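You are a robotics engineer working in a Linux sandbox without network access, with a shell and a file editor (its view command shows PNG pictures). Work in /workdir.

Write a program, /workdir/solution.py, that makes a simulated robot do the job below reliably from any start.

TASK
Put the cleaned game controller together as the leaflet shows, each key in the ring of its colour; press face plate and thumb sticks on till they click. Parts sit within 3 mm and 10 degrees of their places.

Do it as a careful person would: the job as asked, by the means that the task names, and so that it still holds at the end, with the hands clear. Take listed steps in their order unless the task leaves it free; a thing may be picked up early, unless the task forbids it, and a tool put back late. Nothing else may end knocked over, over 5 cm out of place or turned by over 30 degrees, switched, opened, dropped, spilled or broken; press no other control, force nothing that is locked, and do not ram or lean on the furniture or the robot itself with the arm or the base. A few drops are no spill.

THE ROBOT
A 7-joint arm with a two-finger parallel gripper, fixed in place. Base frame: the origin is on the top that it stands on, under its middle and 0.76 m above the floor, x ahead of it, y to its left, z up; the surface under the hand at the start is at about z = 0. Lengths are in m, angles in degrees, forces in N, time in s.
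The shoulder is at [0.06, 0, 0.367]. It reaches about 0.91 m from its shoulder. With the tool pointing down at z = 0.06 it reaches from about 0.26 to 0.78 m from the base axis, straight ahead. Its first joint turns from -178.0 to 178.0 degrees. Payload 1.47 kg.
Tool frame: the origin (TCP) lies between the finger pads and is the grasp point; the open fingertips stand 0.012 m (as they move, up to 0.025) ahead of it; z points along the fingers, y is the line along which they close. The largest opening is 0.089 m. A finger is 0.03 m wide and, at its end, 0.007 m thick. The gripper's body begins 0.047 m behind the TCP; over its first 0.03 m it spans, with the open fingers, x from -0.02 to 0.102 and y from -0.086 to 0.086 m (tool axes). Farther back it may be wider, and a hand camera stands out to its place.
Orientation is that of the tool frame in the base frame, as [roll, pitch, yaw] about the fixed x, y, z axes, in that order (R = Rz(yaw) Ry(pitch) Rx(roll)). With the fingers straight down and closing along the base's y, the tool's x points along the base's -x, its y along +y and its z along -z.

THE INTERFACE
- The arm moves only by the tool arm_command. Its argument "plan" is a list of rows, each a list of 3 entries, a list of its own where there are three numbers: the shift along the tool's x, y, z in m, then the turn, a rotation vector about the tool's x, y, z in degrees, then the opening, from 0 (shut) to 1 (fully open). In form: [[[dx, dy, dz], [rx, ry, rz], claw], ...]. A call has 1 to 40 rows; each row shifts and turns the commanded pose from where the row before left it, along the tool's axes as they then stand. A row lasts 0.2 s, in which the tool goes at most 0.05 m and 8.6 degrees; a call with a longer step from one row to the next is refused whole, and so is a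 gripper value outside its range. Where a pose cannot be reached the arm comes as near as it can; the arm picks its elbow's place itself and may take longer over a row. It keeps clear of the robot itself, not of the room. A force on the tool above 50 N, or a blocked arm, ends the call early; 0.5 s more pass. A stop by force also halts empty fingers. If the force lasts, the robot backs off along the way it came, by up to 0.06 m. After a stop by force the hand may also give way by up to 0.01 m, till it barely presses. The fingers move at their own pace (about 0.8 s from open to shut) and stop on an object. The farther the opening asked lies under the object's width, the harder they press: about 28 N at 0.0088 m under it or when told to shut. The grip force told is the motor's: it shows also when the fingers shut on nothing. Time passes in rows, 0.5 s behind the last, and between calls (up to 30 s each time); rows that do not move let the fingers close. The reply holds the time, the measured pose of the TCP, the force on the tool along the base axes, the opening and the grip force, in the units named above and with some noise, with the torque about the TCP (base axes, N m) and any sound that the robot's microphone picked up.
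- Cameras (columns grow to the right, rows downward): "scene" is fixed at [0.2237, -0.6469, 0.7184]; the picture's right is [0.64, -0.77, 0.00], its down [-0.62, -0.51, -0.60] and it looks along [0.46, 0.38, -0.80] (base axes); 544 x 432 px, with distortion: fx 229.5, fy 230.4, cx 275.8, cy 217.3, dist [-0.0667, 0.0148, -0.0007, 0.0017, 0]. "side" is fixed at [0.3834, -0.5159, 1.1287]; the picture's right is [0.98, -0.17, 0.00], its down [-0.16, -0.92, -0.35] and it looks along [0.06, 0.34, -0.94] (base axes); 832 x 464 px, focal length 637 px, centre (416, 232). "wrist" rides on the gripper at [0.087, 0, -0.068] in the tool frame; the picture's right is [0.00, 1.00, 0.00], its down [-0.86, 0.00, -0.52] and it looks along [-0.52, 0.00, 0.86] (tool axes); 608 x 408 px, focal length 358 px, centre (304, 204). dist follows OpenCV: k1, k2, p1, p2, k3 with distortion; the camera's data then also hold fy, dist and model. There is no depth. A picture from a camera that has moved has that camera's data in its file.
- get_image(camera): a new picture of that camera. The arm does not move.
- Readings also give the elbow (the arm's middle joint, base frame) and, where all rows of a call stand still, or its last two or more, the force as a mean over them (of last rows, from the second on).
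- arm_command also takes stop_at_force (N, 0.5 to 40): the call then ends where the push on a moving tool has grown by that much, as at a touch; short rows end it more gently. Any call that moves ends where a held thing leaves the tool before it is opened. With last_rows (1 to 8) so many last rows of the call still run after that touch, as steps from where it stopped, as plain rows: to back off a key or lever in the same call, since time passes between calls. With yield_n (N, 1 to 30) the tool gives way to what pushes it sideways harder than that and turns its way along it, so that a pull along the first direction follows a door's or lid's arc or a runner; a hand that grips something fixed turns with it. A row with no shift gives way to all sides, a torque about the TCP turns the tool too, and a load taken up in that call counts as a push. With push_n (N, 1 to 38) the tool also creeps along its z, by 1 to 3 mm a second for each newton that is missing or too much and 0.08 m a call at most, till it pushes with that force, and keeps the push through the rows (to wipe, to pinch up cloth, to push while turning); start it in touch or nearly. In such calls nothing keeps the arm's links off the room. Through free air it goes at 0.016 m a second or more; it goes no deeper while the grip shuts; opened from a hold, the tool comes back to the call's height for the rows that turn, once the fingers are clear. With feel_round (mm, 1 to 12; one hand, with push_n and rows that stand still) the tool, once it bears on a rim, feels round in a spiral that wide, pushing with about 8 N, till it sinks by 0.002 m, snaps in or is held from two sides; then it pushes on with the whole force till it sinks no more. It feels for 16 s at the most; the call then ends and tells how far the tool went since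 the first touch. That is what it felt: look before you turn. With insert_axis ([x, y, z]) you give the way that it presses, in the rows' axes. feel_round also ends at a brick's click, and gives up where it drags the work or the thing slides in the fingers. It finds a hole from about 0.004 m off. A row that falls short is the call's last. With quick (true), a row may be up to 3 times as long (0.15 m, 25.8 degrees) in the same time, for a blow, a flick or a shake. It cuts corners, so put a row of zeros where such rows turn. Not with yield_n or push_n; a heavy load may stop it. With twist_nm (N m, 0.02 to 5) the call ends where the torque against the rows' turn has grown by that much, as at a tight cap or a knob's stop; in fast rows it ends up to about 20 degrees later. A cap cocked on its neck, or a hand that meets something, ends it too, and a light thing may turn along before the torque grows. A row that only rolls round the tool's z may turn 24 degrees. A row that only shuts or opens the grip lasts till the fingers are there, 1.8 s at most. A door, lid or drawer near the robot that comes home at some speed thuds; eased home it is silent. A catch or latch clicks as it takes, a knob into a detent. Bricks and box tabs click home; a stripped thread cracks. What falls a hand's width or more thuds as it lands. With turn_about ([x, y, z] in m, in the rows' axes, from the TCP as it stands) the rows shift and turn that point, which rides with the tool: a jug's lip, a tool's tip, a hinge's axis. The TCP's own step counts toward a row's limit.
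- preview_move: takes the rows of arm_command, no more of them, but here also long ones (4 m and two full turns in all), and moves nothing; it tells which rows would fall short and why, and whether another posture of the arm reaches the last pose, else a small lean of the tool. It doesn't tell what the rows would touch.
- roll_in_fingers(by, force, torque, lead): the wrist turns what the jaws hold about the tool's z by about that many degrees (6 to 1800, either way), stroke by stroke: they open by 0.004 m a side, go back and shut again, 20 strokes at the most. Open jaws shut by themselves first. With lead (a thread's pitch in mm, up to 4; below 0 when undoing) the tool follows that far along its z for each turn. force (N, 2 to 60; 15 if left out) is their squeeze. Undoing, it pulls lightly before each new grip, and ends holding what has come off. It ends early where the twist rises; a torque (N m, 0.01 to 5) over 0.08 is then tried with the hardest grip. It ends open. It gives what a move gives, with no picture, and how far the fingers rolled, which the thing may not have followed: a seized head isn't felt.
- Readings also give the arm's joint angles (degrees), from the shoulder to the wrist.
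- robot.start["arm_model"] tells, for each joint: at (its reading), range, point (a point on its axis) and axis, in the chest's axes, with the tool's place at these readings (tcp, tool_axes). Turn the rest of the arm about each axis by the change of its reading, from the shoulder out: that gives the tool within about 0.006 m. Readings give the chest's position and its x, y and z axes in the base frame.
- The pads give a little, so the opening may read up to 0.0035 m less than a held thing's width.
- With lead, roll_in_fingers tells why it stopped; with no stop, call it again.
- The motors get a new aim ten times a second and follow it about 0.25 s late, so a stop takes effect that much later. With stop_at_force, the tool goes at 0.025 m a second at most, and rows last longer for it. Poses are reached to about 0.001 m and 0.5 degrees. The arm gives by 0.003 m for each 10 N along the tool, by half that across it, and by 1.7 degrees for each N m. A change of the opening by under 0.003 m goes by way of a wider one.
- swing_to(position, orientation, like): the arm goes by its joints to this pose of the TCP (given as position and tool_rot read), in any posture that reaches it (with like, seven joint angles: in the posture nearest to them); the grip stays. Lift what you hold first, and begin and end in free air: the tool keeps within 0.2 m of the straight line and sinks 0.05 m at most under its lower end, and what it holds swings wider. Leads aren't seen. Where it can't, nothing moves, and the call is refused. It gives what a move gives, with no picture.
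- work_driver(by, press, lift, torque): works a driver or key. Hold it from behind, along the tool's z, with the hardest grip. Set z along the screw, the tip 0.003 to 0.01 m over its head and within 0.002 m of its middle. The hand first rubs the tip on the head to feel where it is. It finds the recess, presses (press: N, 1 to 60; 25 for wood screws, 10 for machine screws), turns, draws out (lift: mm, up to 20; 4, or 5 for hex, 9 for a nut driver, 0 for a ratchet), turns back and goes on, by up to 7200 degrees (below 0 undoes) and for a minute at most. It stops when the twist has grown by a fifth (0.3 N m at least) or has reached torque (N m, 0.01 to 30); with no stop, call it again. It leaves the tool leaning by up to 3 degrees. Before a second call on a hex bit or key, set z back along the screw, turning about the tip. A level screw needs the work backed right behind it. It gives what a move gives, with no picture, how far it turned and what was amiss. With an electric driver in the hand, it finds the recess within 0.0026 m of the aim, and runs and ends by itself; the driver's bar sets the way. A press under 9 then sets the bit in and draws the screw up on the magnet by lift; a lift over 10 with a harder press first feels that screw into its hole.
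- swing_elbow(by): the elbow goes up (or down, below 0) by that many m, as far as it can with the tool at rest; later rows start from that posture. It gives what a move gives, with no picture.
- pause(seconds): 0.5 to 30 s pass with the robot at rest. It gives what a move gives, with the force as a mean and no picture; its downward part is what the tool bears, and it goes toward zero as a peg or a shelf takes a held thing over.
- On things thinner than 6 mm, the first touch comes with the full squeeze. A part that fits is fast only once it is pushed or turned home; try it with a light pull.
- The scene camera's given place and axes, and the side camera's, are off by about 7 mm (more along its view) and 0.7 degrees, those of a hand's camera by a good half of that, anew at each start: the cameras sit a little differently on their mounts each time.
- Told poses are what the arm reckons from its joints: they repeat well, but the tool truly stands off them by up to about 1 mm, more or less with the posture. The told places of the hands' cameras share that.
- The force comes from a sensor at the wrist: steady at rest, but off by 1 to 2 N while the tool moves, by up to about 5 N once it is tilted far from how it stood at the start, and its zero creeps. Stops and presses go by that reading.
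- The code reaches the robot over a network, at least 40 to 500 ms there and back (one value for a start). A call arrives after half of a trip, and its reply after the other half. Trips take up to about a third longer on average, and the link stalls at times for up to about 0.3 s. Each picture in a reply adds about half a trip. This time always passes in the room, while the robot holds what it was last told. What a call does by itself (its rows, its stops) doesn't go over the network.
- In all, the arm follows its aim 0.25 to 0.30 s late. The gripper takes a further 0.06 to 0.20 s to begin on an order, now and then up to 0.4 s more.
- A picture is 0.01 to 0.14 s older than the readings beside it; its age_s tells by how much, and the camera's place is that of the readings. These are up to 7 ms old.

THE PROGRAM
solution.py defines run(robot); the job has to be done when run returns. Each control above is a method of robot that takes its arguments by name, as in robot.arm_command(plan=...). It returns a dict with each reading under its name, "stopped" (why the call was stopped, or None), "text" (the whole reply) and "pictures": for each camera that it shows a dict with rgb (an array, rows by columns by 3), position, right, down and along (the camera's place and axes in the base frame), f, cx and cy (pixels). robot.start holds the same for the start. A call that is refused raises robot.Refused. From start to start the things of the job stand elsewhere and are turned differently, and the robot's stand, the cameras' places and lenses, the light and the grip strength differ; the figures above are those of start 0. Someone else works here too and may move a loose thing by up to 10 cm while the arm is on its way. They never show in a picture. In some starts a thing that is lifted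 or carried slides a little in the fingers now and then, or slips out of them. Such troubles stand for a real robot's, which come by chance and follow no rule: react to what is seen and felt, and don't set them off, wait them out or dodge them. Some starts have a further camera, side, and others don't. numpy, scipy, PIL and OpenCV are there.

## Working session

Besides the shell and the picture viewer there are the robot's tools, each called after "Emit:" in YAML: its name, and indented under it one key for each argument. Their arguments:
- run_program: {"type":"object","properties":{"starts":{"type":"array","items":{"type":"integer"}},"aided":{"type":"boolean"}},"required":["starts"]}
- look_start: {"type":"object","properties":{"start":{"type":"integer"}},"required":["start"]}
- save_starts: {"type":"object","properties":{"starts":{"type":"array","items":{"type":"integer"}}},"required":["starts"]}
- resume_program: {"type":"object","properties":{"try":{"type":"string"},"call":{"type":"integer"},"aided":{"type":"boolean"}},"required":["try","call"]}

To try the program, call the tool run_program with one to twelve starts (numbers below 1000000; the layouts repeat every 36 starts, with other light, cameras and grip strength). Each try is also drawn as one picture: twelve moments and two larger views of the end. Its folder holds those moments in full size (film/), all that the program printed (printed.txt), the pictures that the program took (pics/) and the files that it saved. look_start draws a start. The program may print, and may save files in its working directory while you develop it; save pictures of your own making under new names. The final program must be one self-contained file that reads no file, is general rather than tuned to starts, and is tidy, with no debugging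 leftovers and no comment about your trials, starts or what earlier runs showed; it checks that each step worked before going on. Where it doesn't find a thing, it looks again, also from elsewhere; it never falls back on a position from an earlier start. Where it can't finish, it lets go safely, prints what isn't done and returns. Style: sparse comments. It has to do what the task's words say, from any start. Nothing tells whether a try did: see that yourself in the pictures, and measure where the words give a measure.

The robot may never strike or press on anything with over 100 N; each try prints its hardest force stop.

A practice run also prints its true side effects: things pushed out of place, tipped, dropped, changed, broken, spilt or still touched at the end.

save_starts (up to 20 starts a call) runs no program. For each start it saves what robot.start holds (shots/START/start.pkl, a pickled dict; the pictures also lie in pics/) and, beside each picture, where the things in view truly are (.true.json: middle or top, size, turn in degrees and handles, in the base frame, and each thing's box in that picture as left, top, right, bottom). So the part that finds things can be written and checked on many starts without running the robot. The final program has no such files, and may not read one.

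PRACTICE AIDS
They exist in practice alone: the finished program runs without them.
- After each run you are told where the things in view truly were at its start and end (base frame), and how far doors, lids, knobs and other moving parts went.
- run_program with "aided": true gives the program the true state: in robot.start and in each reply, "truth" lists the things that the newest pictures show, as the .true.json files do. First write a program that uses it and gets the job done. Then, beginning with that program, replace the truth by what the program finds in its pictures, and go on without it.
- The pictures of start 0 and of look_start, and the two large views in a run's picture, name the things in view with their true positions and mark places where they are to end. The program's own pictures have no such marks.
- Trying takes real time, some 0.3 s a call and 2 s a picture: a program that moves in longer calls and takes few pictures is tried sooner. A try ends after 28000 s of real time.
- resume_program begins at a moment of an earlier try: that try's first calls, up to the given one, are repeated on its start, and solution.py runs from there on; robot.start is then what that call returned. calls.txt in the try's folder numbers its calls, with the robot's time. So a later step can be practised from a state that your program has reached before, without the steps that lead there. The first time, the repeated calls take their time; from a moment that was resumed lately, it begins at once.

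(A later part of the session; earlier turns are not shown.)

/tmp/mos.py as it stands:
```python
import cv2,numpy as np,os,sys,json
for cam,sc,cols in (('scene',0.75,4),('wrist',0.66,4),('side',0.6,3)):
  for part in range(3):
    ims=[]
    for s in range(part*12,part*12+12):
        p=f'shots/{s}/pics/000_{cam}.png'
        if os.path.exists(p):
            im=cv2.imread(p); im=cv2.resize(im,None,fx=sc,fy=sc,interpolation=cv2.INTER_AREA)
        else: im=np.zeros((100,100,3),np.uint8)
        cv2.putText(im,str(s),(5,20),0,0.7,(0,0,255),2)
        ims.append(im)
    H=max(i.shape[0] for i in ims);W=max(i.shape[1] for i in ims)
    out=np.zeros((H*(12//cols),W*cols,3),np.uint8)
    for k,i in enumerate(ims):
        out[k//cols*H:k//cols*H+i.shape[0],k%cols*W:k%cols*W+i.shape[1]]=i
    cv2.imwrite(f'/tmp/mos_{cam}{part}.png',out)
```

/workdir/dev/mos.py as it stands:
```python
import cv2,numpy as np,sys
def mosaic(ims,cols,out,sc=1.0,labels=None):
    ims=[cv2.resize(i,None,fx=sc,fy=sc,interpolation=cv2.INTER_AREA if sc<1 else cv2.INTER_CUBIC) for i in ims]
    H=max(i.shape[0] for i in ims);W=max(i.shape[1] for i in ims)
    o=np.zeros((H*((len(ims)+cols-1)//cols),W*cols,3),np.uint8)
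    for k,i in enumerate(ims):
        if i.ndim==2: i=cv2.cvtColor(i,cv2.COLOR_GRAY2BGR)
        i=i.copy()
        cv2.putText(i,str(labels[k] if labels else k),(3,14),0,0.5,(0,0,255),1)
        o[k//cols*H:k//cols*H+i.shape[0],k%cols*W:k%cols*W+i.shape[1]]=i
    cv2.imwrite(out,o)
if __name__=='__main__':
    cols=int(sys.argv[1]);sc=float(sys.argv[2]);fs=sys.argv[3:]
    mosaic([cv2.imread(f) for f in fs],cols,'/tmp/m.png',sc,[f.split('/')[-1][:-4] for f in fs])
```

View /tmp/m.png

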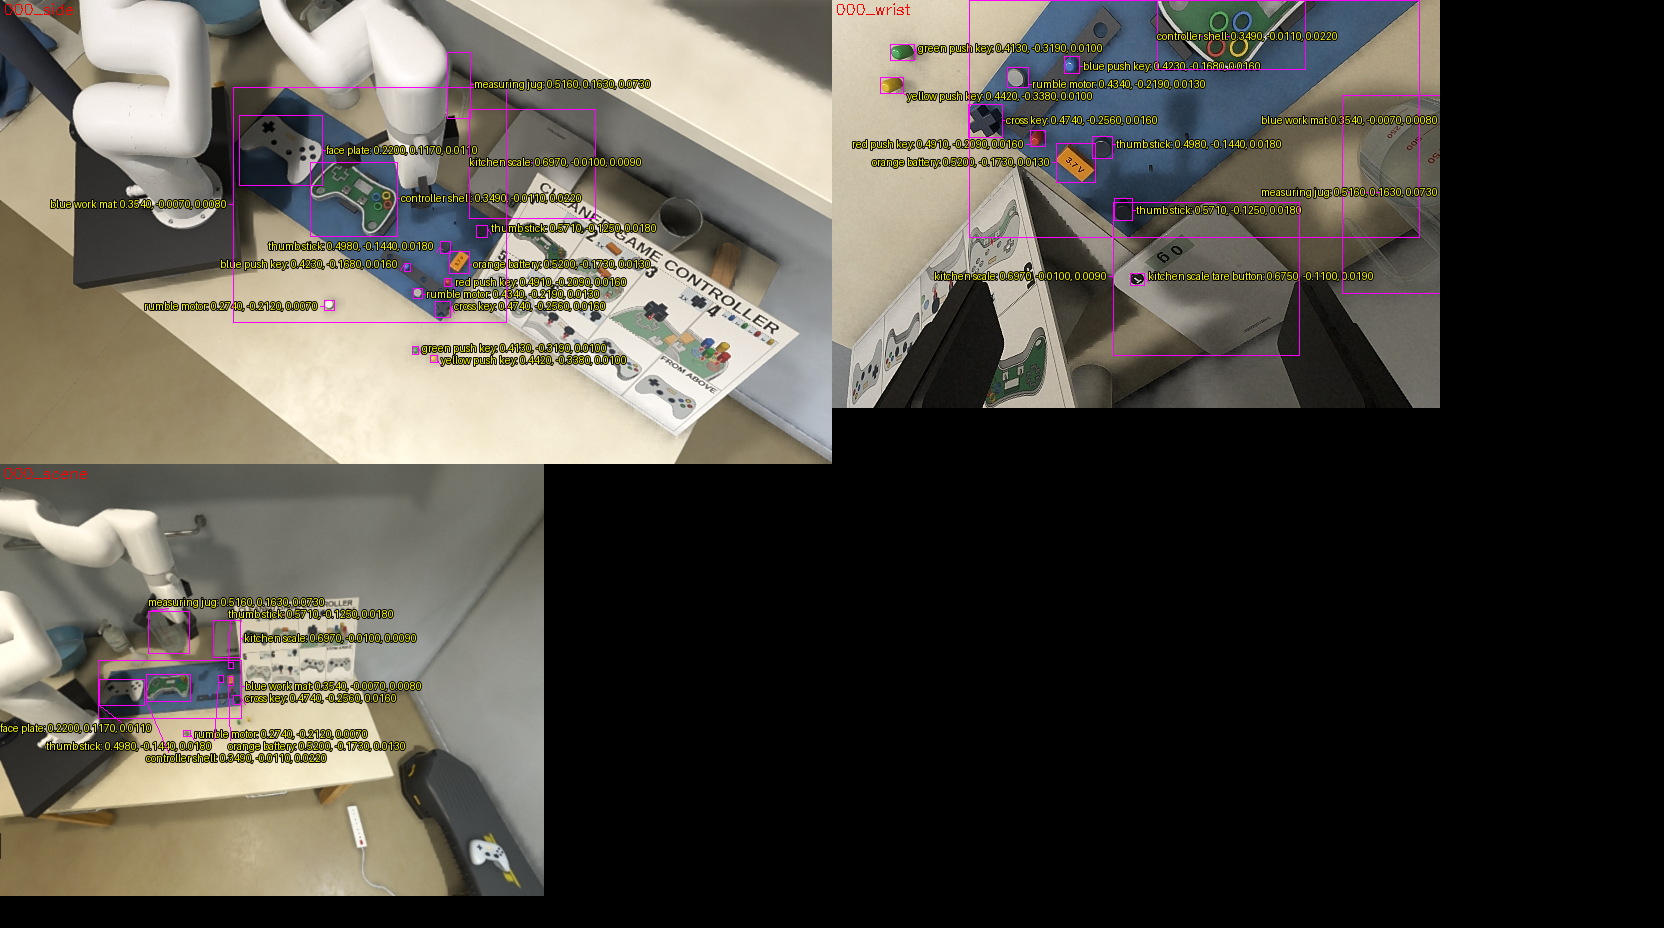

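Emit:
run_program:
  starts: [0,12,35]
  aided: true

```text
start 0: the program ran to its end; ended at 97 s after 68 calls; force stops 0; side effects: none; picture: runs/007_start0/film.png
truly, at the start (base frame, m): rumble motor middle [0.274, -0.212, 0.007], turned -74.0 degrees; rumble motor middle [0.434, -0.219, 0.013], turned -41.0 degrees; orange battery middle [0.52, -0.173, 0.013], turned 45.0 degrees; yellow push key middle [0.442, -0.338, 0.01], turned 103.0 degrees; red push key middle [0.491, -0.209, 0.016], turned -60.0 degrees; green push key middle [0.413, -0.319, 0.01], turned -33.0 degrees; blue push key middle [0.423, -0.168, 0.016], turned -45.0 degrees; cross key middle [0.474, -0.256, 0.016], turned 115.0 degrees; face plate middle [0.22, 0.117, 0.011], turned -45.0 degrees; thumb stick middle [0.571, -0.125, 0.018], turned 170.0 degrees; thumb stick middle [0.498, -0.144, 0.018], turned 75.0 degrees; controller shell middle [0.349, -0.011, 0.022], turned -45.0 degrees; blue work mat middle [0.354, -0.007, 0.008], turned -45.0 degrees; kitchen scale tare button middle [0.675, -0.11, 0.019], slid to -0.0 (shut 0.0, open 0.002); measuring jug middle [0.516, 0.163, 0.073], turned -35.0 degrees; kitchen scale middle [0.697, -0.01, 0.009], turned -45.0 degrees
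truly, at the end (base frame, m): rumble motor middle [0.274, -0.212, 0.007], turned -74.0 degrees; rumble motor middle [0.434, -0.219, 0.013], turned -41.0 degrees; orange battery middle [0.52, -0.173, 0.013], turned 45.0 degrees; yellow push key middle [0.442, -0.338, 0.01], turned 103.0 degrees; red push key middle [0.491, -0.209, 0.016], turned -60.0 degrees; green push key middle [0.413, -0.319, 0.01], turned -33.0 degrees; blue push key middle [0.423, -0.168, 0.016], turned -45.0 degrees; cross key middle [0.474, -0.256, 0.016], turned 115.0 degrees; face plate middle [0.22, 0.117, 0.011], turned -45.0 degrees; thumb stick middle [0.571, -0.125, 0.018], turned 170.0 degrees; thumb stick middle [0.498, -0.144, 0.018], turned 75.0 degrees; blue work mat middle [0.354, -0.007, 0.008], turned -45.0 degrees; controller shell middle [0.349, -0.011, 0.022], turned -45.0 degrees; kitchen scale middle [0.697, -0.01, 0.009], turned -45.0 degrees; controller leaflet middle [0.742, -0.318, 0.133], turned -45.0 degrees; right bench drawer middle [0.451, -0.383, -0.127], slid to 0.0 (shut 0.0, open 0.31)
truly, parts that move: kitchen scale tare button slides from 0 (shut) to 2 (open) mm: -0 at the start, -0 to -0 on the way, -0 at the end; right bench drawer slides from 0 (shut) to 310 (open) mm: 0 at the start, 0 to 0 on the way, 0 at the end; left bench drawer slides from 0 (shut) to 310 (open) mm: 0 at the start, 0 to 0 on the way, 0 at the end
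shell -10 0.69 1.0
calib 1.0 [ 0.4  1.   2.1 -0.   0.2  0.1]
calib 0.96 [ 0.5 -0.4  1.5 -0.1  0.1  0. ]
calib 0.95 [ 2.7 -1.3  1.6 -0.1 -0.1  0.1]
calib 0.97 [ 4.1 -0.6  1.4 -0.  -0.2  0. ]
calib 0.96 [ 4.1  0.8  1.6  0.1 -0.2  0.1]
calib 0.92 [2.8 2.4 1.5 0.2 0.  0. ]
mount [-1.1  -0.07  2.07 -0.16 -0.11  0.06  2.15  0.59 -0.01 -0.05] [[ 0.07 -0.02  0.01 -0.09  0.01 -0.05]
 [ 0.    0.08  0.14 -0.07  0.    0.01]
 [ 0.01 -0.08 -0.13  0.01  0.05  0.  ]
 [-0.15  0.14 -0.06 -0.03  0.03  0.04]
 [ 0.26 -0.18 -0.05 -0.    0.07 -0.04]
 [-0.17  0.05  0.09  0.   -0.01  0.05]]
shell [349.4 -11.5   6. ] -45.00631438685059
(-140, 10) [244.  18. 205. 310.  31.] [ -26.8  -12.8   29.6  150.8   24.2   69.6 -161.3]
(20, -170) [260. -45. 205. 313.  31.] [ -55.3   -7.7   -3.3  147.5   17.5   67.8 -156.9]
(240, -170) [481. -45. 205. 313.  31.] [ -56.4   29.2    3.    98.4   17.7   78.2 -148.9]
(190, 40) [479. -19. 206. 287.  31.] [ -41.9   21.6   12.3  112.    25.7   64.2 -132.8]
rumble motor [304. -45.  62. 283. -10.] [  3.   17.2 -37.8 162.4   5.3   3.4 -96.6]
rumble motor [435. -31.  67. 284. -10.] [ -7.6  26.3 -19.1 136.7  -4.   17.2 -94. ]
orange battery [482. -16.  90. 283. -25.] [  8.9  29.  -18.  126.3 -35.9  28.5 -62.5]
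yellow push key [511. -42.  65. 280. -10.] [-21.1  35.8 -17.9 119.3   0.4  25.6 -93.9]
red push key [479. -26.  72. 249. -10.] [ -5.6  32.3 -17.7 122.4   0.7  30.9 -64.5]
green push key [476. -43.  64. 250. -10.] [-18.5  33.7 -20.6 122.8   4.8  29.7 -68.2]
blue push key [399. -25.  70. 248. -10.] [ -2.4  23.1 -18.7 139.2  -3.9  23.6 -59.1]
cross key [484. -32.  71. 210. -10.] [ -9.3  35.9 -21.5 115.9  12.3  39.7 -35.8]
face plate [191.  40.  88. 302. -10.] [ 66.2 -10.7 -41.3 179.  -83.3  13.9 -55.6]
thumb stick [520. -13.  72. 311. -25.] [  25.8   38.3  -34.1  128.4  -15.6    6.2 -102.4]
thumb stick [459. -19.  73. 226. -10.] [ 11.   32.9 -26.7 123.5  13.4  34.8 -51.9]

start 12: the program ran to its end; ended at 121 s after 67 calls; force stops 0; side effects: none; picture: runs/007_start12/film.png
truly, at the start (base frame, m): rumble motor middle [0.396, -0.307, 0.007], turned 85.0 degrees; rumble motor middle [0.211, -0.204, 0.007], turned 77.0 degrees; orange battery middle [0.259, -0.263, 0.007], turned -38.0 degrees; yellow push key middle [0.481, -0.274, 0.01], turned 125.0 degrees; red push key middle [0.273, -0.182, 0.01], turned 85.0 degrees; green push key middle [0.556, -0.078, 0.016], turned 73.0 degrees; blue push key middle [0.425, -0.256, 0.006], turned -48.0 degrees; cross key middle [0.533, -0.182, 0.016], turned -169.0 degrees; face plate middle [0.212, 0.164, 0.011], turned -132.0 degrees; thumb stick middle [0.497, -0.146, 0.018], turned -59.0 degrees; thumb stick middle [0.526, -0.297, 0.012], turned 62.0 degrees; right bench drawer middle [0.451, -0.383, -0.127], slid to 0.0 (shut 0.0, open 0.31)
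truly, at the end (base frame, m): rumble motor middle [0.396, -0.307, 0.007], turned 85.0 degrees; rumble motor middle [0.211, -0.204, 0.007], turned 77.0 degrees; orange battery middle [0.259, -0.263, 0.007], turned -38.0 degrees; yellow push key middle [0.481, -0.274, 0.01], turned 125.0 degrees; red push key middle [0.273, -0.182, 0.01], turned 85.0 degrees; green push key middle [0.556, -0.078, 0.016], turned 73.0 degrees; blue push key middle [0.425, -0.256, 0.006], turned -48.0 degrees; cross key middle [0.533, -0.182, 0.016], turned -169.0 degrees; face plate middle [0.212, 0.164, 0.011], turned -132.0 degrees; thumb stick middle [0.497, -0.146, 0.018], turned -59.0 degrees; thumb stick middle [0.526, -0.297, 0.012], turned 62.0 degrees; controller leaflet middle [0.742, -0.318, 0.133], turned -45.0 degrees; kitchen scale middle [0.697, -0.01, 0.009], turned -45.0 degrees; blue work mat middle [0.354, -0.007, 0.008], turned -45.0 degrees; controller shell middle [0.349, -0.011, 0.022], turned -45.0 degrees; brush pot middle [0.905, -0.184, 0.05], turned -135.0 degrees
truly, parts that move: right bench drawer slides from 0 (shut) to 310 (open) mm: 0 at the start, 0 to 0 on the way, 0 at the end; kitchen scale tare button slides from 0 (shut) to 2 (open) mm: -0 at the start, -0 to -0 on the way, -0 at the end
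shell -10 0.7 0.98
calib 1.0 [-0.5  1.2  1.   0.1 -0.   0. ]
calib 0.96 [ 0.3  0.6 -1.8 -0.1 -0.1  0.1]
calib 0.94 [ 6.4  0.3 -1.8  0.  -0.1  0. ]
calib 0.97 [ 8.5  3.2 -2.4  0.1 -0.   0. ]
calib 0.97 [ 8.4  7.1 -2.   0.   0.   0. ]
calib 0.92 [ 3.1 10.4 -2.1 -0.   0.   0. ]
mount [-2.16  5.21  0.83 -0.02 -0.01  0.11  3.46  4.92  0.1  -0.08] [[ 0.01  0.02 -0.1  -0.07  0.04  0.02]
 [-0.17 -0.13 -0.1   0.05  0.02 -0.05]
 [ 0.04  0.1  -0.17  0.02  0.02 -0.  ]
 [-0.02  0.12  0.05 -0.01 -0.    0.  ]
 [ 0.07 -0.04  0.11  0.01  0.02  0.  ]
 [ 0.05 -0.06  0.2  -0.    0.01  0.01]]
shell [349.4 -11.3   6.1] -44.917682434741025
(-140, 10) [239.  19. 204. 308.  31.] [ -39.3  -16.7   42.4  151.9   28.9   71.4 -164.4]
(20, -170) [258. -44. 204. 311.  31.] [ -70.7   -8.4   11.9  148.3   20.1   68.  -158.3]
(240, -170) [477. -45. 203. 311.  31.] [ -67.8   29.3   16.7  100.4   12.5   75.6 -144. ]
(190, 40) [477. -18. 204. 285.  31.] [ -53.5   22.9   25.5  113.1   20.8   61.8 -127.9]
rumble motor [457. -42.  58. 279. -10.] [-22.8  30.1 -16.2 131.2  -6.   19.2 -88. ]
rumble motor [256. -53.  58. 320. -10.] [ -15.3   14.4  -28.4  174.6    4.1  -13.8 -133.3]
orange battery [332. -53.  58. 320. -10.] [ -25.2   18.9  -28.   159.6  -26.8   -4.2 -111.5]
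yellow push key [505. -33.  61. 315. -10.] [ -35.7   32.7    2.3  124.6  -28.    17.4 -109.1]
red push key [282. -40.  60. 307. -10.] [  1.5  16.8 -45.7 165.6 -48.4  -6.  -80.4]
green push key [506.  -8.  65. 260. -25.] [  9.7  38.8 -10.2 111.  -26.1  42.2 -49.4]
blue push key [447. -35.  57. 257. -10.] [-19.5  29.8 -12.4 129.8  -8.3  24.3 -64.8]
cross key [497. -26.  88.  83. -25.] [-67.3  66.8  51.1  80.1 152.8 -50.9 -78.2]
face plate [199.  37. 114.  65. -10.] [-51.3  17.   84.5 157.5 156.6 -19.  -47.6]
thumb stick [456. -20.  68.  77. -25.] [-69.5  63.2  54.2  97.3 146.2 -40.6 -66.1]
thumb stick [551. -32.  63.  74. -10.] [-54.7  72.4  42.9  59.6 143.2 -58.  -60.2]

start 35: the program crashed; ended at 6 s after 2 calls; force stops 0; side effects: none; picture: runs/007_start35/film.png
truly, at the start (base frame, m): rumble motor middle [0.222, -0.057, 0.013], turned 26.0 degrees; rumble motor middle [0.283, -0.369, 0.007], turned -100.0 degrees; orange battery middle [0.514, -0.278, 0.013], turned 29.0 degrees; yellow push key middle [0.441, -0.344, 0.005], turned -49.0 degrees; red push key middle [0.274, -0.293, 0.01], turned -83.0 degrees; green push key middle [0.557, -0.233, 0.016], turned 47.0 degrees; blue push key middle [0.363, -0.378, 0.01], turned 65.0 degrees; cross key middle [0.613, -0.207, 0.016], turned -9.0 degrees; face plate middle [0.256, 0.011, 0.011], turned -45.0 degrees; thumb stick middle [0.391, -0.322, 0.012], turned 152.0 degrees; thumb stick middle [0.384, -0.417, 0.012], turned -8.0 degrees
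truly, at the end (base frame, m): 
Traceback (most recent call last):
  File "solution.py", line 622, in run
    job.find_shell(); job.calibrate()
    ~~~~~~~~~~~~~~^^
  File "solution.py", line 571, in find_shell
    arm.follow(sweep(arm.polar(), np.array([radius, angle, 270, ready[3], 20])) + [])
    ~~~~~~~~~~^^^^^^^^^^^^^^^^^^^^^^^^^^^^^^^^^^^^^^^^^^^^^^^^^^^^^^^^^^^^^^^^^^^^^^^
  File "solution.py", line 233, in follow
    raise Trouble(stopped)
<run_path>.Trouble: stopped in row 11: the arm was blocked (forearm on something outside); the commanded pose is now the measured one
```

```bash
cd /workdir && cat runs/007_start35/calls.txt | cut -c1-600; ls runs/007_start35 runs/007_start35/film; python3 - <<'E'
import pickle,numpy as np
for s in range(36):
    d=pickle.load(open(f'shots/{s}/start.pkl','rb'))
    print(s,d['position'],d['tool_rot'],d['joint angles'],d['elbow'])
print(d['arm_model'])
E
```

```text
1 1.9 s arm_command
2 5.9 s arm_command
runs/007_start35:
calls.txt
film
film.png
log.pkl
pics
printed.txt
solution.py

runs/007_start35/film:
00_0s.png
01_0s.png
02_0s.png
03_6s.png
04_6s.png
05_6s.png
06_6s.png
07_6s.png
08_6s.png
09_6s.png
10_6s.png
11_6s.png
0 [0.4502, -0.1089, 0.2867] [180.0, 0.1, -179.9] [-104.5, -53.9, 72.6, 129.9, 51.9, 78.9, 123.6] [0.1662, 0.2081, 0.5519]
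1 [0.2471, -0.4325, 0.29] [-179.9, 0.1, 179.9] [-66.1, 2.5, -0.5, 120.4, 0.1, 57.0, 113.4] [0.0857, -0.0601, 0.6571]
2 [0.3073, -0.2818, 0.2455] [-180.0, 0.0, -179.9] [-53.0, -11.5, 4.2, 143.6, 1.1, 47.8, 130.3] [0.059, 0.008, 0.665]
3 [0.4809, 0.0426, 0.2475] [180.0, 0.1, -180.0] [-84.1, 37.9, 97.2, 131.1, -43.4, 62.5, -141.4] [0.1302, -0.168, 0.6021]
4 [0.465, -0.0459, 0.3524] [-179.9, 0.0, -180.0] [78.4, -46.0, -65.5, 123.2, -41.3, 82.5, -151.7] [0.0681, -0.2012, 0.5861]
5 [0.4589, 0.0616, 0.2907] [180.0, 0.0, -179.9] [87.0, -34.5, -69.8, 132.0, -35.6, 66.0, -142.8] [0.1011, -0.153, 0.619]
6 [0.2633, -0.4036, 0.3424] [-179.9, 0.0, -179.9] [-65.5, -3.9, 2.2, 118.8, 0.1, 65.1, 116.5] [0.0749, -0.029, 0.6631]
7 [0.3437, 0.1321, 0.2857] [180.0, -0.1, -180.0] [57.4, -33.0, -30.2, 150.1, -18.3, 60.5, -139.4] [0.017, -0.1171, 0.638]
8 [0.4642, -0.2152, 0.341] [180.0, -0.1, -180.0] [-30.7, -2.6, 2.7, 117.6, 0.1, 65.1, 151.8] [0.0949, -0.0179, 0.6619]
9 [0.2783, 0.2718, 0.2465] [180.0, 0.0, 180.0] [43.6, -17.0, 7.6, 148.4, 3.0, 48.5, -131.1] [0.029, -0.0202, 0.662]
10 [0.4101, 0.2152, 0.333] [-180.0, 0.0, -180.0] [53.9, -12.2, -20.9, 128.0, -4.8, 63.4, -144.5] [0.0671, -0.022, 0.6639]
11 [0.4558, 0.1637, 0.3291] [-179.9, 0.0, 179.9] [102.0, -27.9, -70.0, 123.7, -28.2, 69.1, -134.8] [0.1332, -0.108, 0.634]
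12 [0.267, -0.4582, 0.2724] [-180.0, 0.0, -180.0] [-62.3, 9.4, -3.6, 114.8, 0.7, 55.8, 113.8] [0.103, -0.0901, 0.6471]
13 [0.2083, -0.3981, 0.3491] [-180.0, 0.0, -180.0] [-73.3, -9.4, 3.5, 123.4, 0.7, 65.9, 109.9] [0.0638, -0.003, 0.665]
14 [0.4376, -0.2698, 0.2525] [180.0, 0.0, -180.0] [-22.6, 4.3, -13.1, 125.0, 1.2, 50.8, 143.5] [0.1229, -0.0391, 0.655]
15 [0.4191, 0.3185, 0.287] [180.0, 0.0, 179.9] [35.4, 4.4, 6.3, 118.6, -0.5, 57.0, -137.9] [0.117, 0.0481, 0.6552]
16 [0.4142, 0.1724, 0.3143] [180.0, 0.0, -180.0] [72.3, -18.9, -42.9, 133.0, -14.5, 61.8, -142.1] [0.0759, -0.0671, 0.6569]
17 [0.3188, -0.3675, 0.3308] [-180.0, 0.0, 180.0] [-56.9, -3.8, 2.0, 120.6, 0.1, 63.2, 125.0] [0.08, -0.0271, 0.663]
18 [0.3245, -0.3805, 0.3261] [-179.9, -0.1, -179.8] [-48.3, -1.0, -6.8, 118.3, -0.2, 62.7, 124.8] [0.0868, -0.0392, 0.6609]
19 [0.5339, -0.0084, 0.2488] [-180.0, 0.1, -180.0] [-76.9, 43.6, 88.0, 119.6, -48.2, 67.7, -146.7] [0.1572, -0.1863, 0.5782]
20 [0.4954, 0.1267, 0.2491] [-180.0, -0.1, -180.0] [-65.1, 29.4, 87.5, 125.5, -35.1, 58.5, -137.7] [0.1692, -0.11, 0.6208]
21 [0.3973, -0.0363, 0.3535] [179.9, 0.0, -180.0] [-78.8, -53.4, 53.1, 134.6, 40.1, 85.7, 136.0] [0.059, 0.22, 0.567]
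22 [0.3634, 0.1463, 0.2625] [-180.0, 0.0, -180.0] [61.9, -25.7, -35.1, 148.7, -18.0, 54.2, -139.8] [0.0451, -0.0919, 0.65]
23 [0.442, 0.1374, 0.3256] [180.0, 0.0, 180.0] [95.4, -33.4, -65.1, 128.0, -32.0, 70.7, -133.8] [0.121, -0.138, 0.6238]
24 [0.4558, -0.2426, 0.2867] [180.0, 0.0, -180.0] [-82.7, 2.4, 51.7, 122.1, -2.3, 56.4, 150.3] [0.1071, -0.0391, 0.6582]
25 [0.4486, -0.1136, 0.3276] [-180.0, 0.0, -180.0] [-51.1, -14.6, 32.4, 129.6, 8.7, 63.0, 156.5] [0.0629, 0.042, 0.6619]
26 [0.2959, -0.2443, 0.3237] [-180.0, 0.0, 180.0] [-51.2, -25.3, 4.7, 141.8, 2.2, 63.5, 132.0] [0.015, 0.063, 0.6542]
27 [0.2964, -0.3011, 0.3505] [180.0, 0.0, -180.0] [-57.2, -17.6, 4.8, 130.9, 1.6, 66.7, 126.8] [0.043, 0.035, 0.6621]
28 [0.3933, -0.3107, 0.2536] [-180.0, 0.0, 180.0] [-39.3, 2.6, -3.8, 126.7, 0.2, 50.7, 136.8] [0.1078, -0.0441, 0.657]
29 [0.4142, -0.207, 0.3344] [-179.9, 0.0, -180.0] [-47.4, -12.0, 16.0, 128.0, 3.6, 63.6, 146.7] [0.0629, 0.018, 0.6641]
30 [0.4342, 0.0546, 0.3014] [-179.9, 0.0, -179.9] [77.9, -36.1, -61.2, 135.7, -34.0, 67.8, -143.6] [0.0732, -0.1589, 0.6191]
31 [0.2865, -0.277, 0.3381] [-180.0, 0.0, -179.9] [-56.2, -22.3, 4.9, 137.0, 2.0, 65.2, 127.4] [0.0291, 0.0551, 0.6579]
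32 [0.4412, 0.1391, 0.2895] [-180.0, 0.0, 180.0] [94.2, -28.1, -67.9, 132.3, -29.5, 62.4, -136.4] [0.1169, -0.1171, 0.6352]
33 [0.3538, -0.2441, 0.3341] [180.0, 0.0, -180.0] [-46.2, -17.1, 5.9, 133.2, 1.9, 63.9, 138.6] [0.039, 0.0299, 0.6622]
34 [0.3272, -0.4202, 0.3533] [-180.0, 0.0, 180.0] [-57.0, 4.4, -0.6, 107.3, 0.1, 68.2, 122.4] [0.1, -0.063, 0.6549]
35 [0.2053, -0.4324, 0.2753] [180.0, 0.0, -180.0] [-70.4, 0.9, -1.1, 124.8, 0.0, 54.3, 108.5] [0.0781, -0.0539, 0.6589]
{'at': [-70.39, 0.89, -1.06, 124.84, 0.02, 54.29, 108.55], 'range': [[-175.0, 175.0], [-116.0, 118.0], [-175.0, 175.0], [-3.0, 181.0], [-175.0, 175.0], [-95.0, 178.0], [-175.0, 175.0]], 'point': [[0.06, 0.0, 0.0], [0.06, 0.0, 0.0], [0.0615, -0.0043, 0.293], [0.0782, -0.0541, 0.2922], [0.181, -0.3605, 0.1551], [0.181, -0.3605, 0.1551], [0.2052, -0.4326, 0.058]], 'axis': [[0.0, 0.0, 1.0], [0.942, 0.3356, 0.0], [0.0052, -0.0146, 0.9999], [0.948, 0.3182, -0.0003], [0.2581, -0.7696, -0.584], [0.9481, 0.318, 0.0], [-0.0001, 0.0004, -1.0]], 'slides': [False, False, False, False, False, False, False], 'tcp': [0.2052, -0.4325, -0.0918], 'tool_axes': [[-1.0, 0.0001, 0.0001], [0.0001, 1.0, 0.0004], [-0.0001, 0.0004, -1.0]]}
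```

View /workdir/runs/007_start35/film.png

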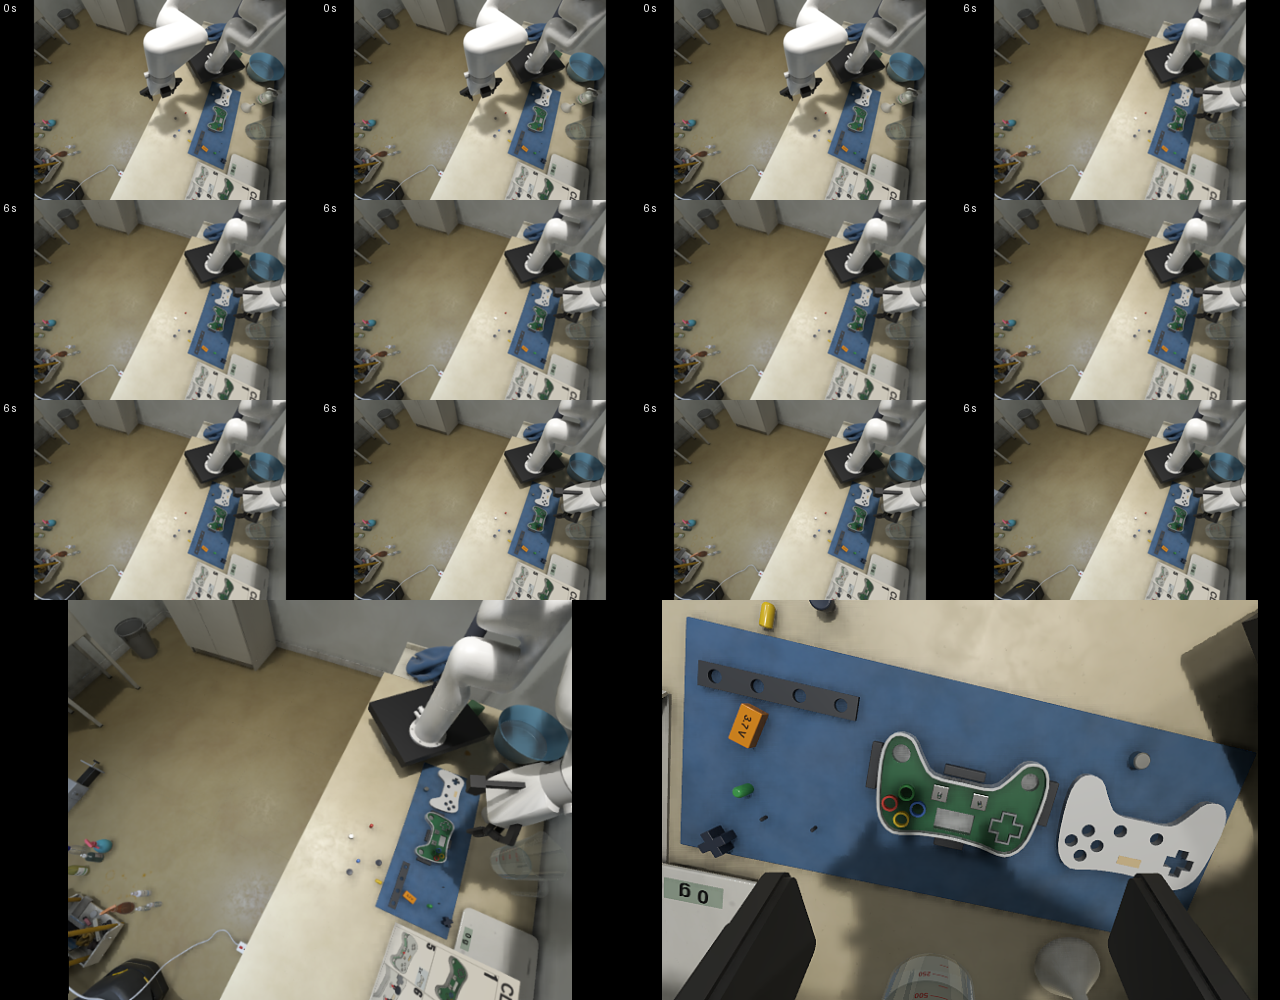

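```bash
cd /workdir && cat > solution.py <<'E'
import pickle
def run(robot):
    print(robot.start['text'])
    r=robot.pause(seconds=0.5); print(r['text'])
    for c in ('scene','side'):
        try: robot.get_image(camera=c)
        except Exception as e: print(e)
E
```

```text
(no output)
```

Emit:
resume_program:
  try: "007_start35"
  call: 2
  aided: true

```text
start 35: the program ran to its end; ended at 8 s after 3 calls; force stops 0; side effects: none; picture: runs/008_start35/film.png
truly, at the start (base frame, m): rumble motor middle [0.222, -0.057, 0.013], turned 26.0 degrees; rumble motor middle [0.283, -0.369, 0.007], turned -100.0 degrees; orange battery middle [0.514, -0.278, 0.013], turned 29.0 degrees; yellow push key middle [0.441, -0.344, 0.005], turned -49.0 degrees; red push key middle [0.274, -0.293, 0.01], turned -83.0 degrees; green push key middle [0.557, -0.233, 0.016], turned 47.0 degrees; blue push key middle [0.363, -0.378, 0.01], turned 65.0 degrees; cross key middle [0.613, -0.207, 0.016], turned -9.0 degrees; face plate middle [0.256, 0.011, 0.011], turned -45.0 degrees; thumb stick middle [0.391, -0.322, 0.012], turned 152.0 degrees; thumb stick middle [0.384, -0.417, 0.012], turned -8.0 degrees
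truly, at the end (base frame, m): 
time: 5.9
position: [0.3705, -0.1369, 0.2651]
tool_rot: [-179.9, -16.6, -122.4]
contact_force: [0.3, -0.5, -0.5]
moment: [0.04, 0.06, -0.03]
width: 0.0887
grip_force: 0.1
joint angles: [-42.7, -19.3, 27.1, 145.6, -8.9, 56.3, 110.4]
elbow: [0.0381, 0.0531, 0.6589]
joints allow a turn about the tool's z of: [120.0, -300.0]
the forearm leant on something, up to 107 N
chest position: [-0.0001, -0.0002, 0.367]
chest axes: [[1.0, 0.0, 0.0], [0.0, 1.0, 0.0], [0.0, 0.0, 1.0]]
hardest press of base, trunk or arm so far: 104 N
stops so far: 1
stopped in row 11: the arm was blocked (forearm on something outside); the commanded pose is now the measured one
time: 7.3
position: [0.3705, -0.1367, 0.265]
tool_rot: [-179.9, -16.6, -122.3]
contact_force: [0.2, -0.5, -0.4]
mean force: [0.24, -0.48, -0.39]
moment: [0.05, 0.04, -0.01]
width: 0.0887
grip_force: 0.0
joint angles: [-42.6, -19.3, 27.1, 145.6, -8.9, 56.3, 110.4]
elbow: [0.0381, 0.0531, 0.6589]
chest position: [-0.0001, -0.0002, 0.367]
chest axes: [[1.0, 0.0, 0.0], [0.0, 1.0, 0.0], [0.0, 0.0, 1.0]]
hardest press of base, trunk or arm so far: 104 N
stops so far: 1
```

```bash
cd /workdir && cat dev/geo.py; ls runs/008_start35/pics; python3 - <<'E'
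import pickle,numpy as np
for s in range(36):
    d=pickle.load(open(f'shots/{s}/start.pkl','rb'))
    print(s,{k:np.round(v['position'],2).tolist() for k,v in d['pictures'].items() if k!='wrist'})
E
python3 dev/mos.py 4 0.8 $(for s in 0 1 2 3 4 5 6 7 8 9 10 18; do echo shots/$s/pics/000_scene.png; done)
```

```text
import numpy as np, cv2, pickle
from scipy.spatial.transform import Rotation as Rot
def campose(pic):
    R=np.array([pic['right'],pic['down'],pic['along']],float).T
    u,_,v=np.linalg.svd(R); return u@v,np.array(pic['position'],float)
def proj(P,R,t,pic):
    q=(P-t)@R
    return np.stack([pic['cx']+pic['f']*q[...,0]/q[...,2],pic['cy']+pic['f']*q[...,1]/q[...,2]],-1)
def Rz(a): return Rot.from_euler('z',a,degrees=True).as_matrix()
def ortho(pic,R,t,origin,yaw,z,xr,yr,res):
    xs=np.arange(xr[0],xr[1],res);ys=np.arange(yr[1],yr[0],-res)
    X,Y=np.meshgrid(xs,ys);P=np.stack([X,Y,np.full_like(X,z)],-1)@Rz(yaw).T+origin
    uv=proj(P,R,t,pic).astype(np.float32)
    return cv2.remap(pic['rgb'],uv[...,0],uv[...,1],cv2.INTER_CUBIC)
def gam(im,g=0.65): return np.clip(255*(im/255.)**g,0,255).astype(np.uint8)
005_scene.json
005_scene.png
006_side.json
006_side.png
0 {'scene': [0.22, -0.65, 0.72], 'side': [0.38, -0.52, 1.13]}
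1 {'scene': [0.4, -0.5, 0.56], 'side': [0.26, -0.52, 1.11]}
2 {'scene': [0.4, -0.64, 0.56], 'side': [0.49, -0.35, 1.13]}
3 {'scene': [0.05, 0.49, 0.55], 'side': [0.36, -0.63, 1.09]}
4 {'scene': [0.22, -0.64, 0.56], 'side': [0.24, -0.54, 1.08]}
5 {'scene': [0.05, -0.5, 0.73], 'side': [0.27, -0.36, 1.11]}
6 {'scene': [0.4, -0.64, 0.56], 'side': [0.35, -0.6, 1.07]}
7 {'scene': [0.4, -0.5, 0.72], 'side': [0.21, -0.51, 1.08]}
8 {'scene': [0.05, -0.64, 0.56], 'side': [0.34, -0.6, 1.09]}
9 {'scene': [0.4, -0.64, 0.72], 'side': [0.68, 0.05, 1.12]}
10 {'scene': [0.06, 0.65, 0.56], 'side': [0.39, -0.67, 1.1]}
11 {'scene': [0.22, -0.5, 0.56], 'side': [0.29, -0.54, 1.08]}
12 {'scene': [0.4, -0.49, 0.54], 'side': [0.37, -0.36, 1.2]}
13 {'scene': [0.4, -0.5, 0.56], 'side': [0.43, -0.91, 0.95]}
14 {'scene': [0.05, 0.64, 0.57], 'side': [0.52, -0.49, 1.08]}
15 {'scene': [0.22, -0.49, 0.56], 'side': [0.82, -0.21, 1.08]}
16 {'scene': [0.22, -0.65, 0.72], 'side': [0.14, -0.52, 1.08]}
17 {'scene': [0.22, -0.64, 0.56], 'side': [0.25, -0.15, 1.13]}
18 {'scene': [0.05, -0.5, 0.55], 'side': [-0.18, -0.6, 1.1]}
19 {'scene': [0.06, -0.65, 0.72], 'side': [0.39, -0.55, 1.09]}
20 {'scene': [0.05, -0.64, 0.56], 'side': [0.36, -0.27, 1.13]}
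21 {'scene': [0.06, -0.5, 0.72], 'side': [0.22, -0.52, 1.07]}
22 {'scene': [0.22, -0.64, 0.72], 'side': [0.26, -0.6, 1.08]}
23 {'scene': [0.22, -0.49, 0.55], 'side': [0.26, -0.48, 1.12]}
24 {'scene': [0.4, -0.5, 0.56], 'side': [0.6, -1.11, 0.8]}
25 {'scene': [0.05, 0.49, 0.56], 'side': [0.4, -0.54, 1.14]}
26 {'scene': [0.4, -0.5, 0.56], 'side': [0.5, -1.03, 0.85]}
27 {'scene': [0.05, -0.64, 0.56], 'side': [0.58, -1.08, 0.67]}
28 {'scene': [0.05, -0.49, 0.56], 'side': [0.36, -0.22, 1.12]}
29 {'scene': [0.22, -0.64, 0.56], 'side': [0.35, -0.74, 1.09]}
30 {'scene': [0.22, -0.5, 0.72], 'side': [0.35, -0.62, 1.13]}
31 {'scene': [0.06, -0.5, 0.57], 'side': [0.28, -0.57, 1.1]}
32 {'scene': [0.05, -0.64, 0.72], 'side': [0.19, -0.53, 1.11]}
33 {'scene': [0.05, -0.64, 0.72], 'side': [-0.34, -0.2, 0.73]}
34 {'scene': [0.06, 0.64, 0.57], 'side': [0.52, -1.03, 0.89]}
35 {'scene': [0.4, -0.5, 0.71], 'side': [0.63, -1.15, 0.71]}
```

View /tmp/m.png

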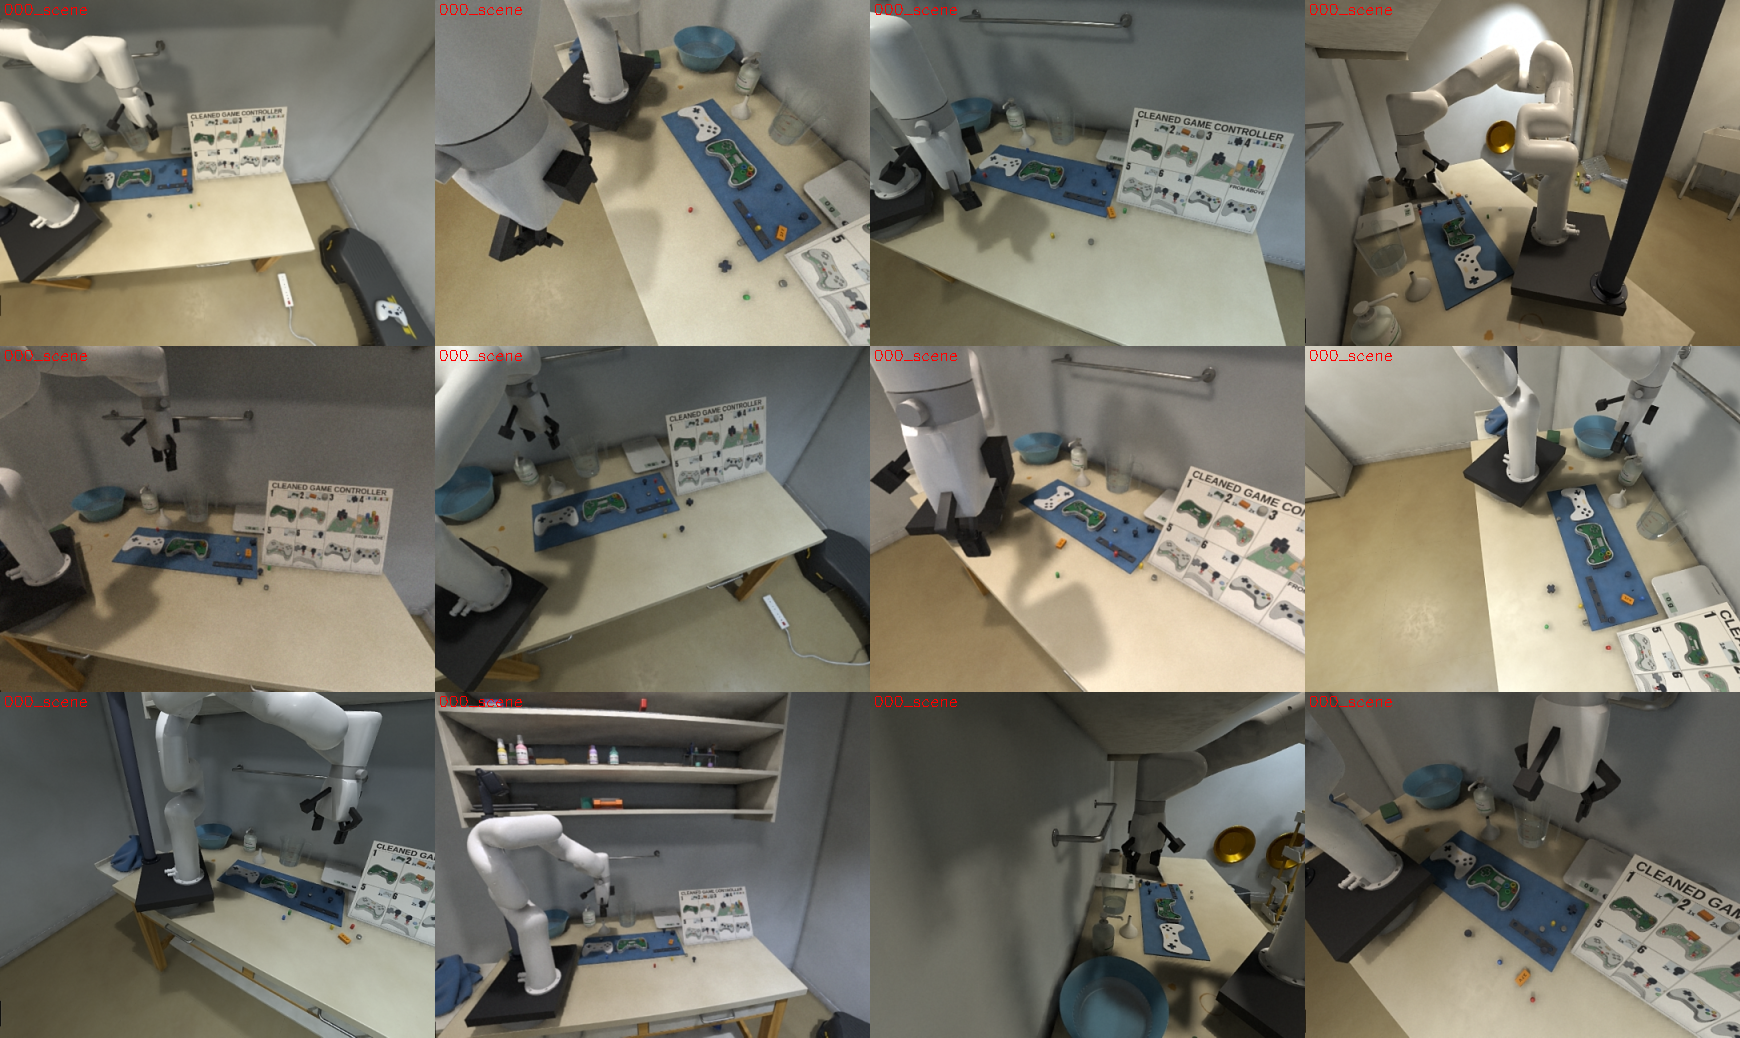

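```bash
cd /workdir && python3 dev/mos.py 2 1.3 runs/008_start35/pics/006_side.png runs/008_start35/pics/005_scene.png shots/33/pics/000_side.png shots/27/pics/000_side.png
```

```text
(no output)
```

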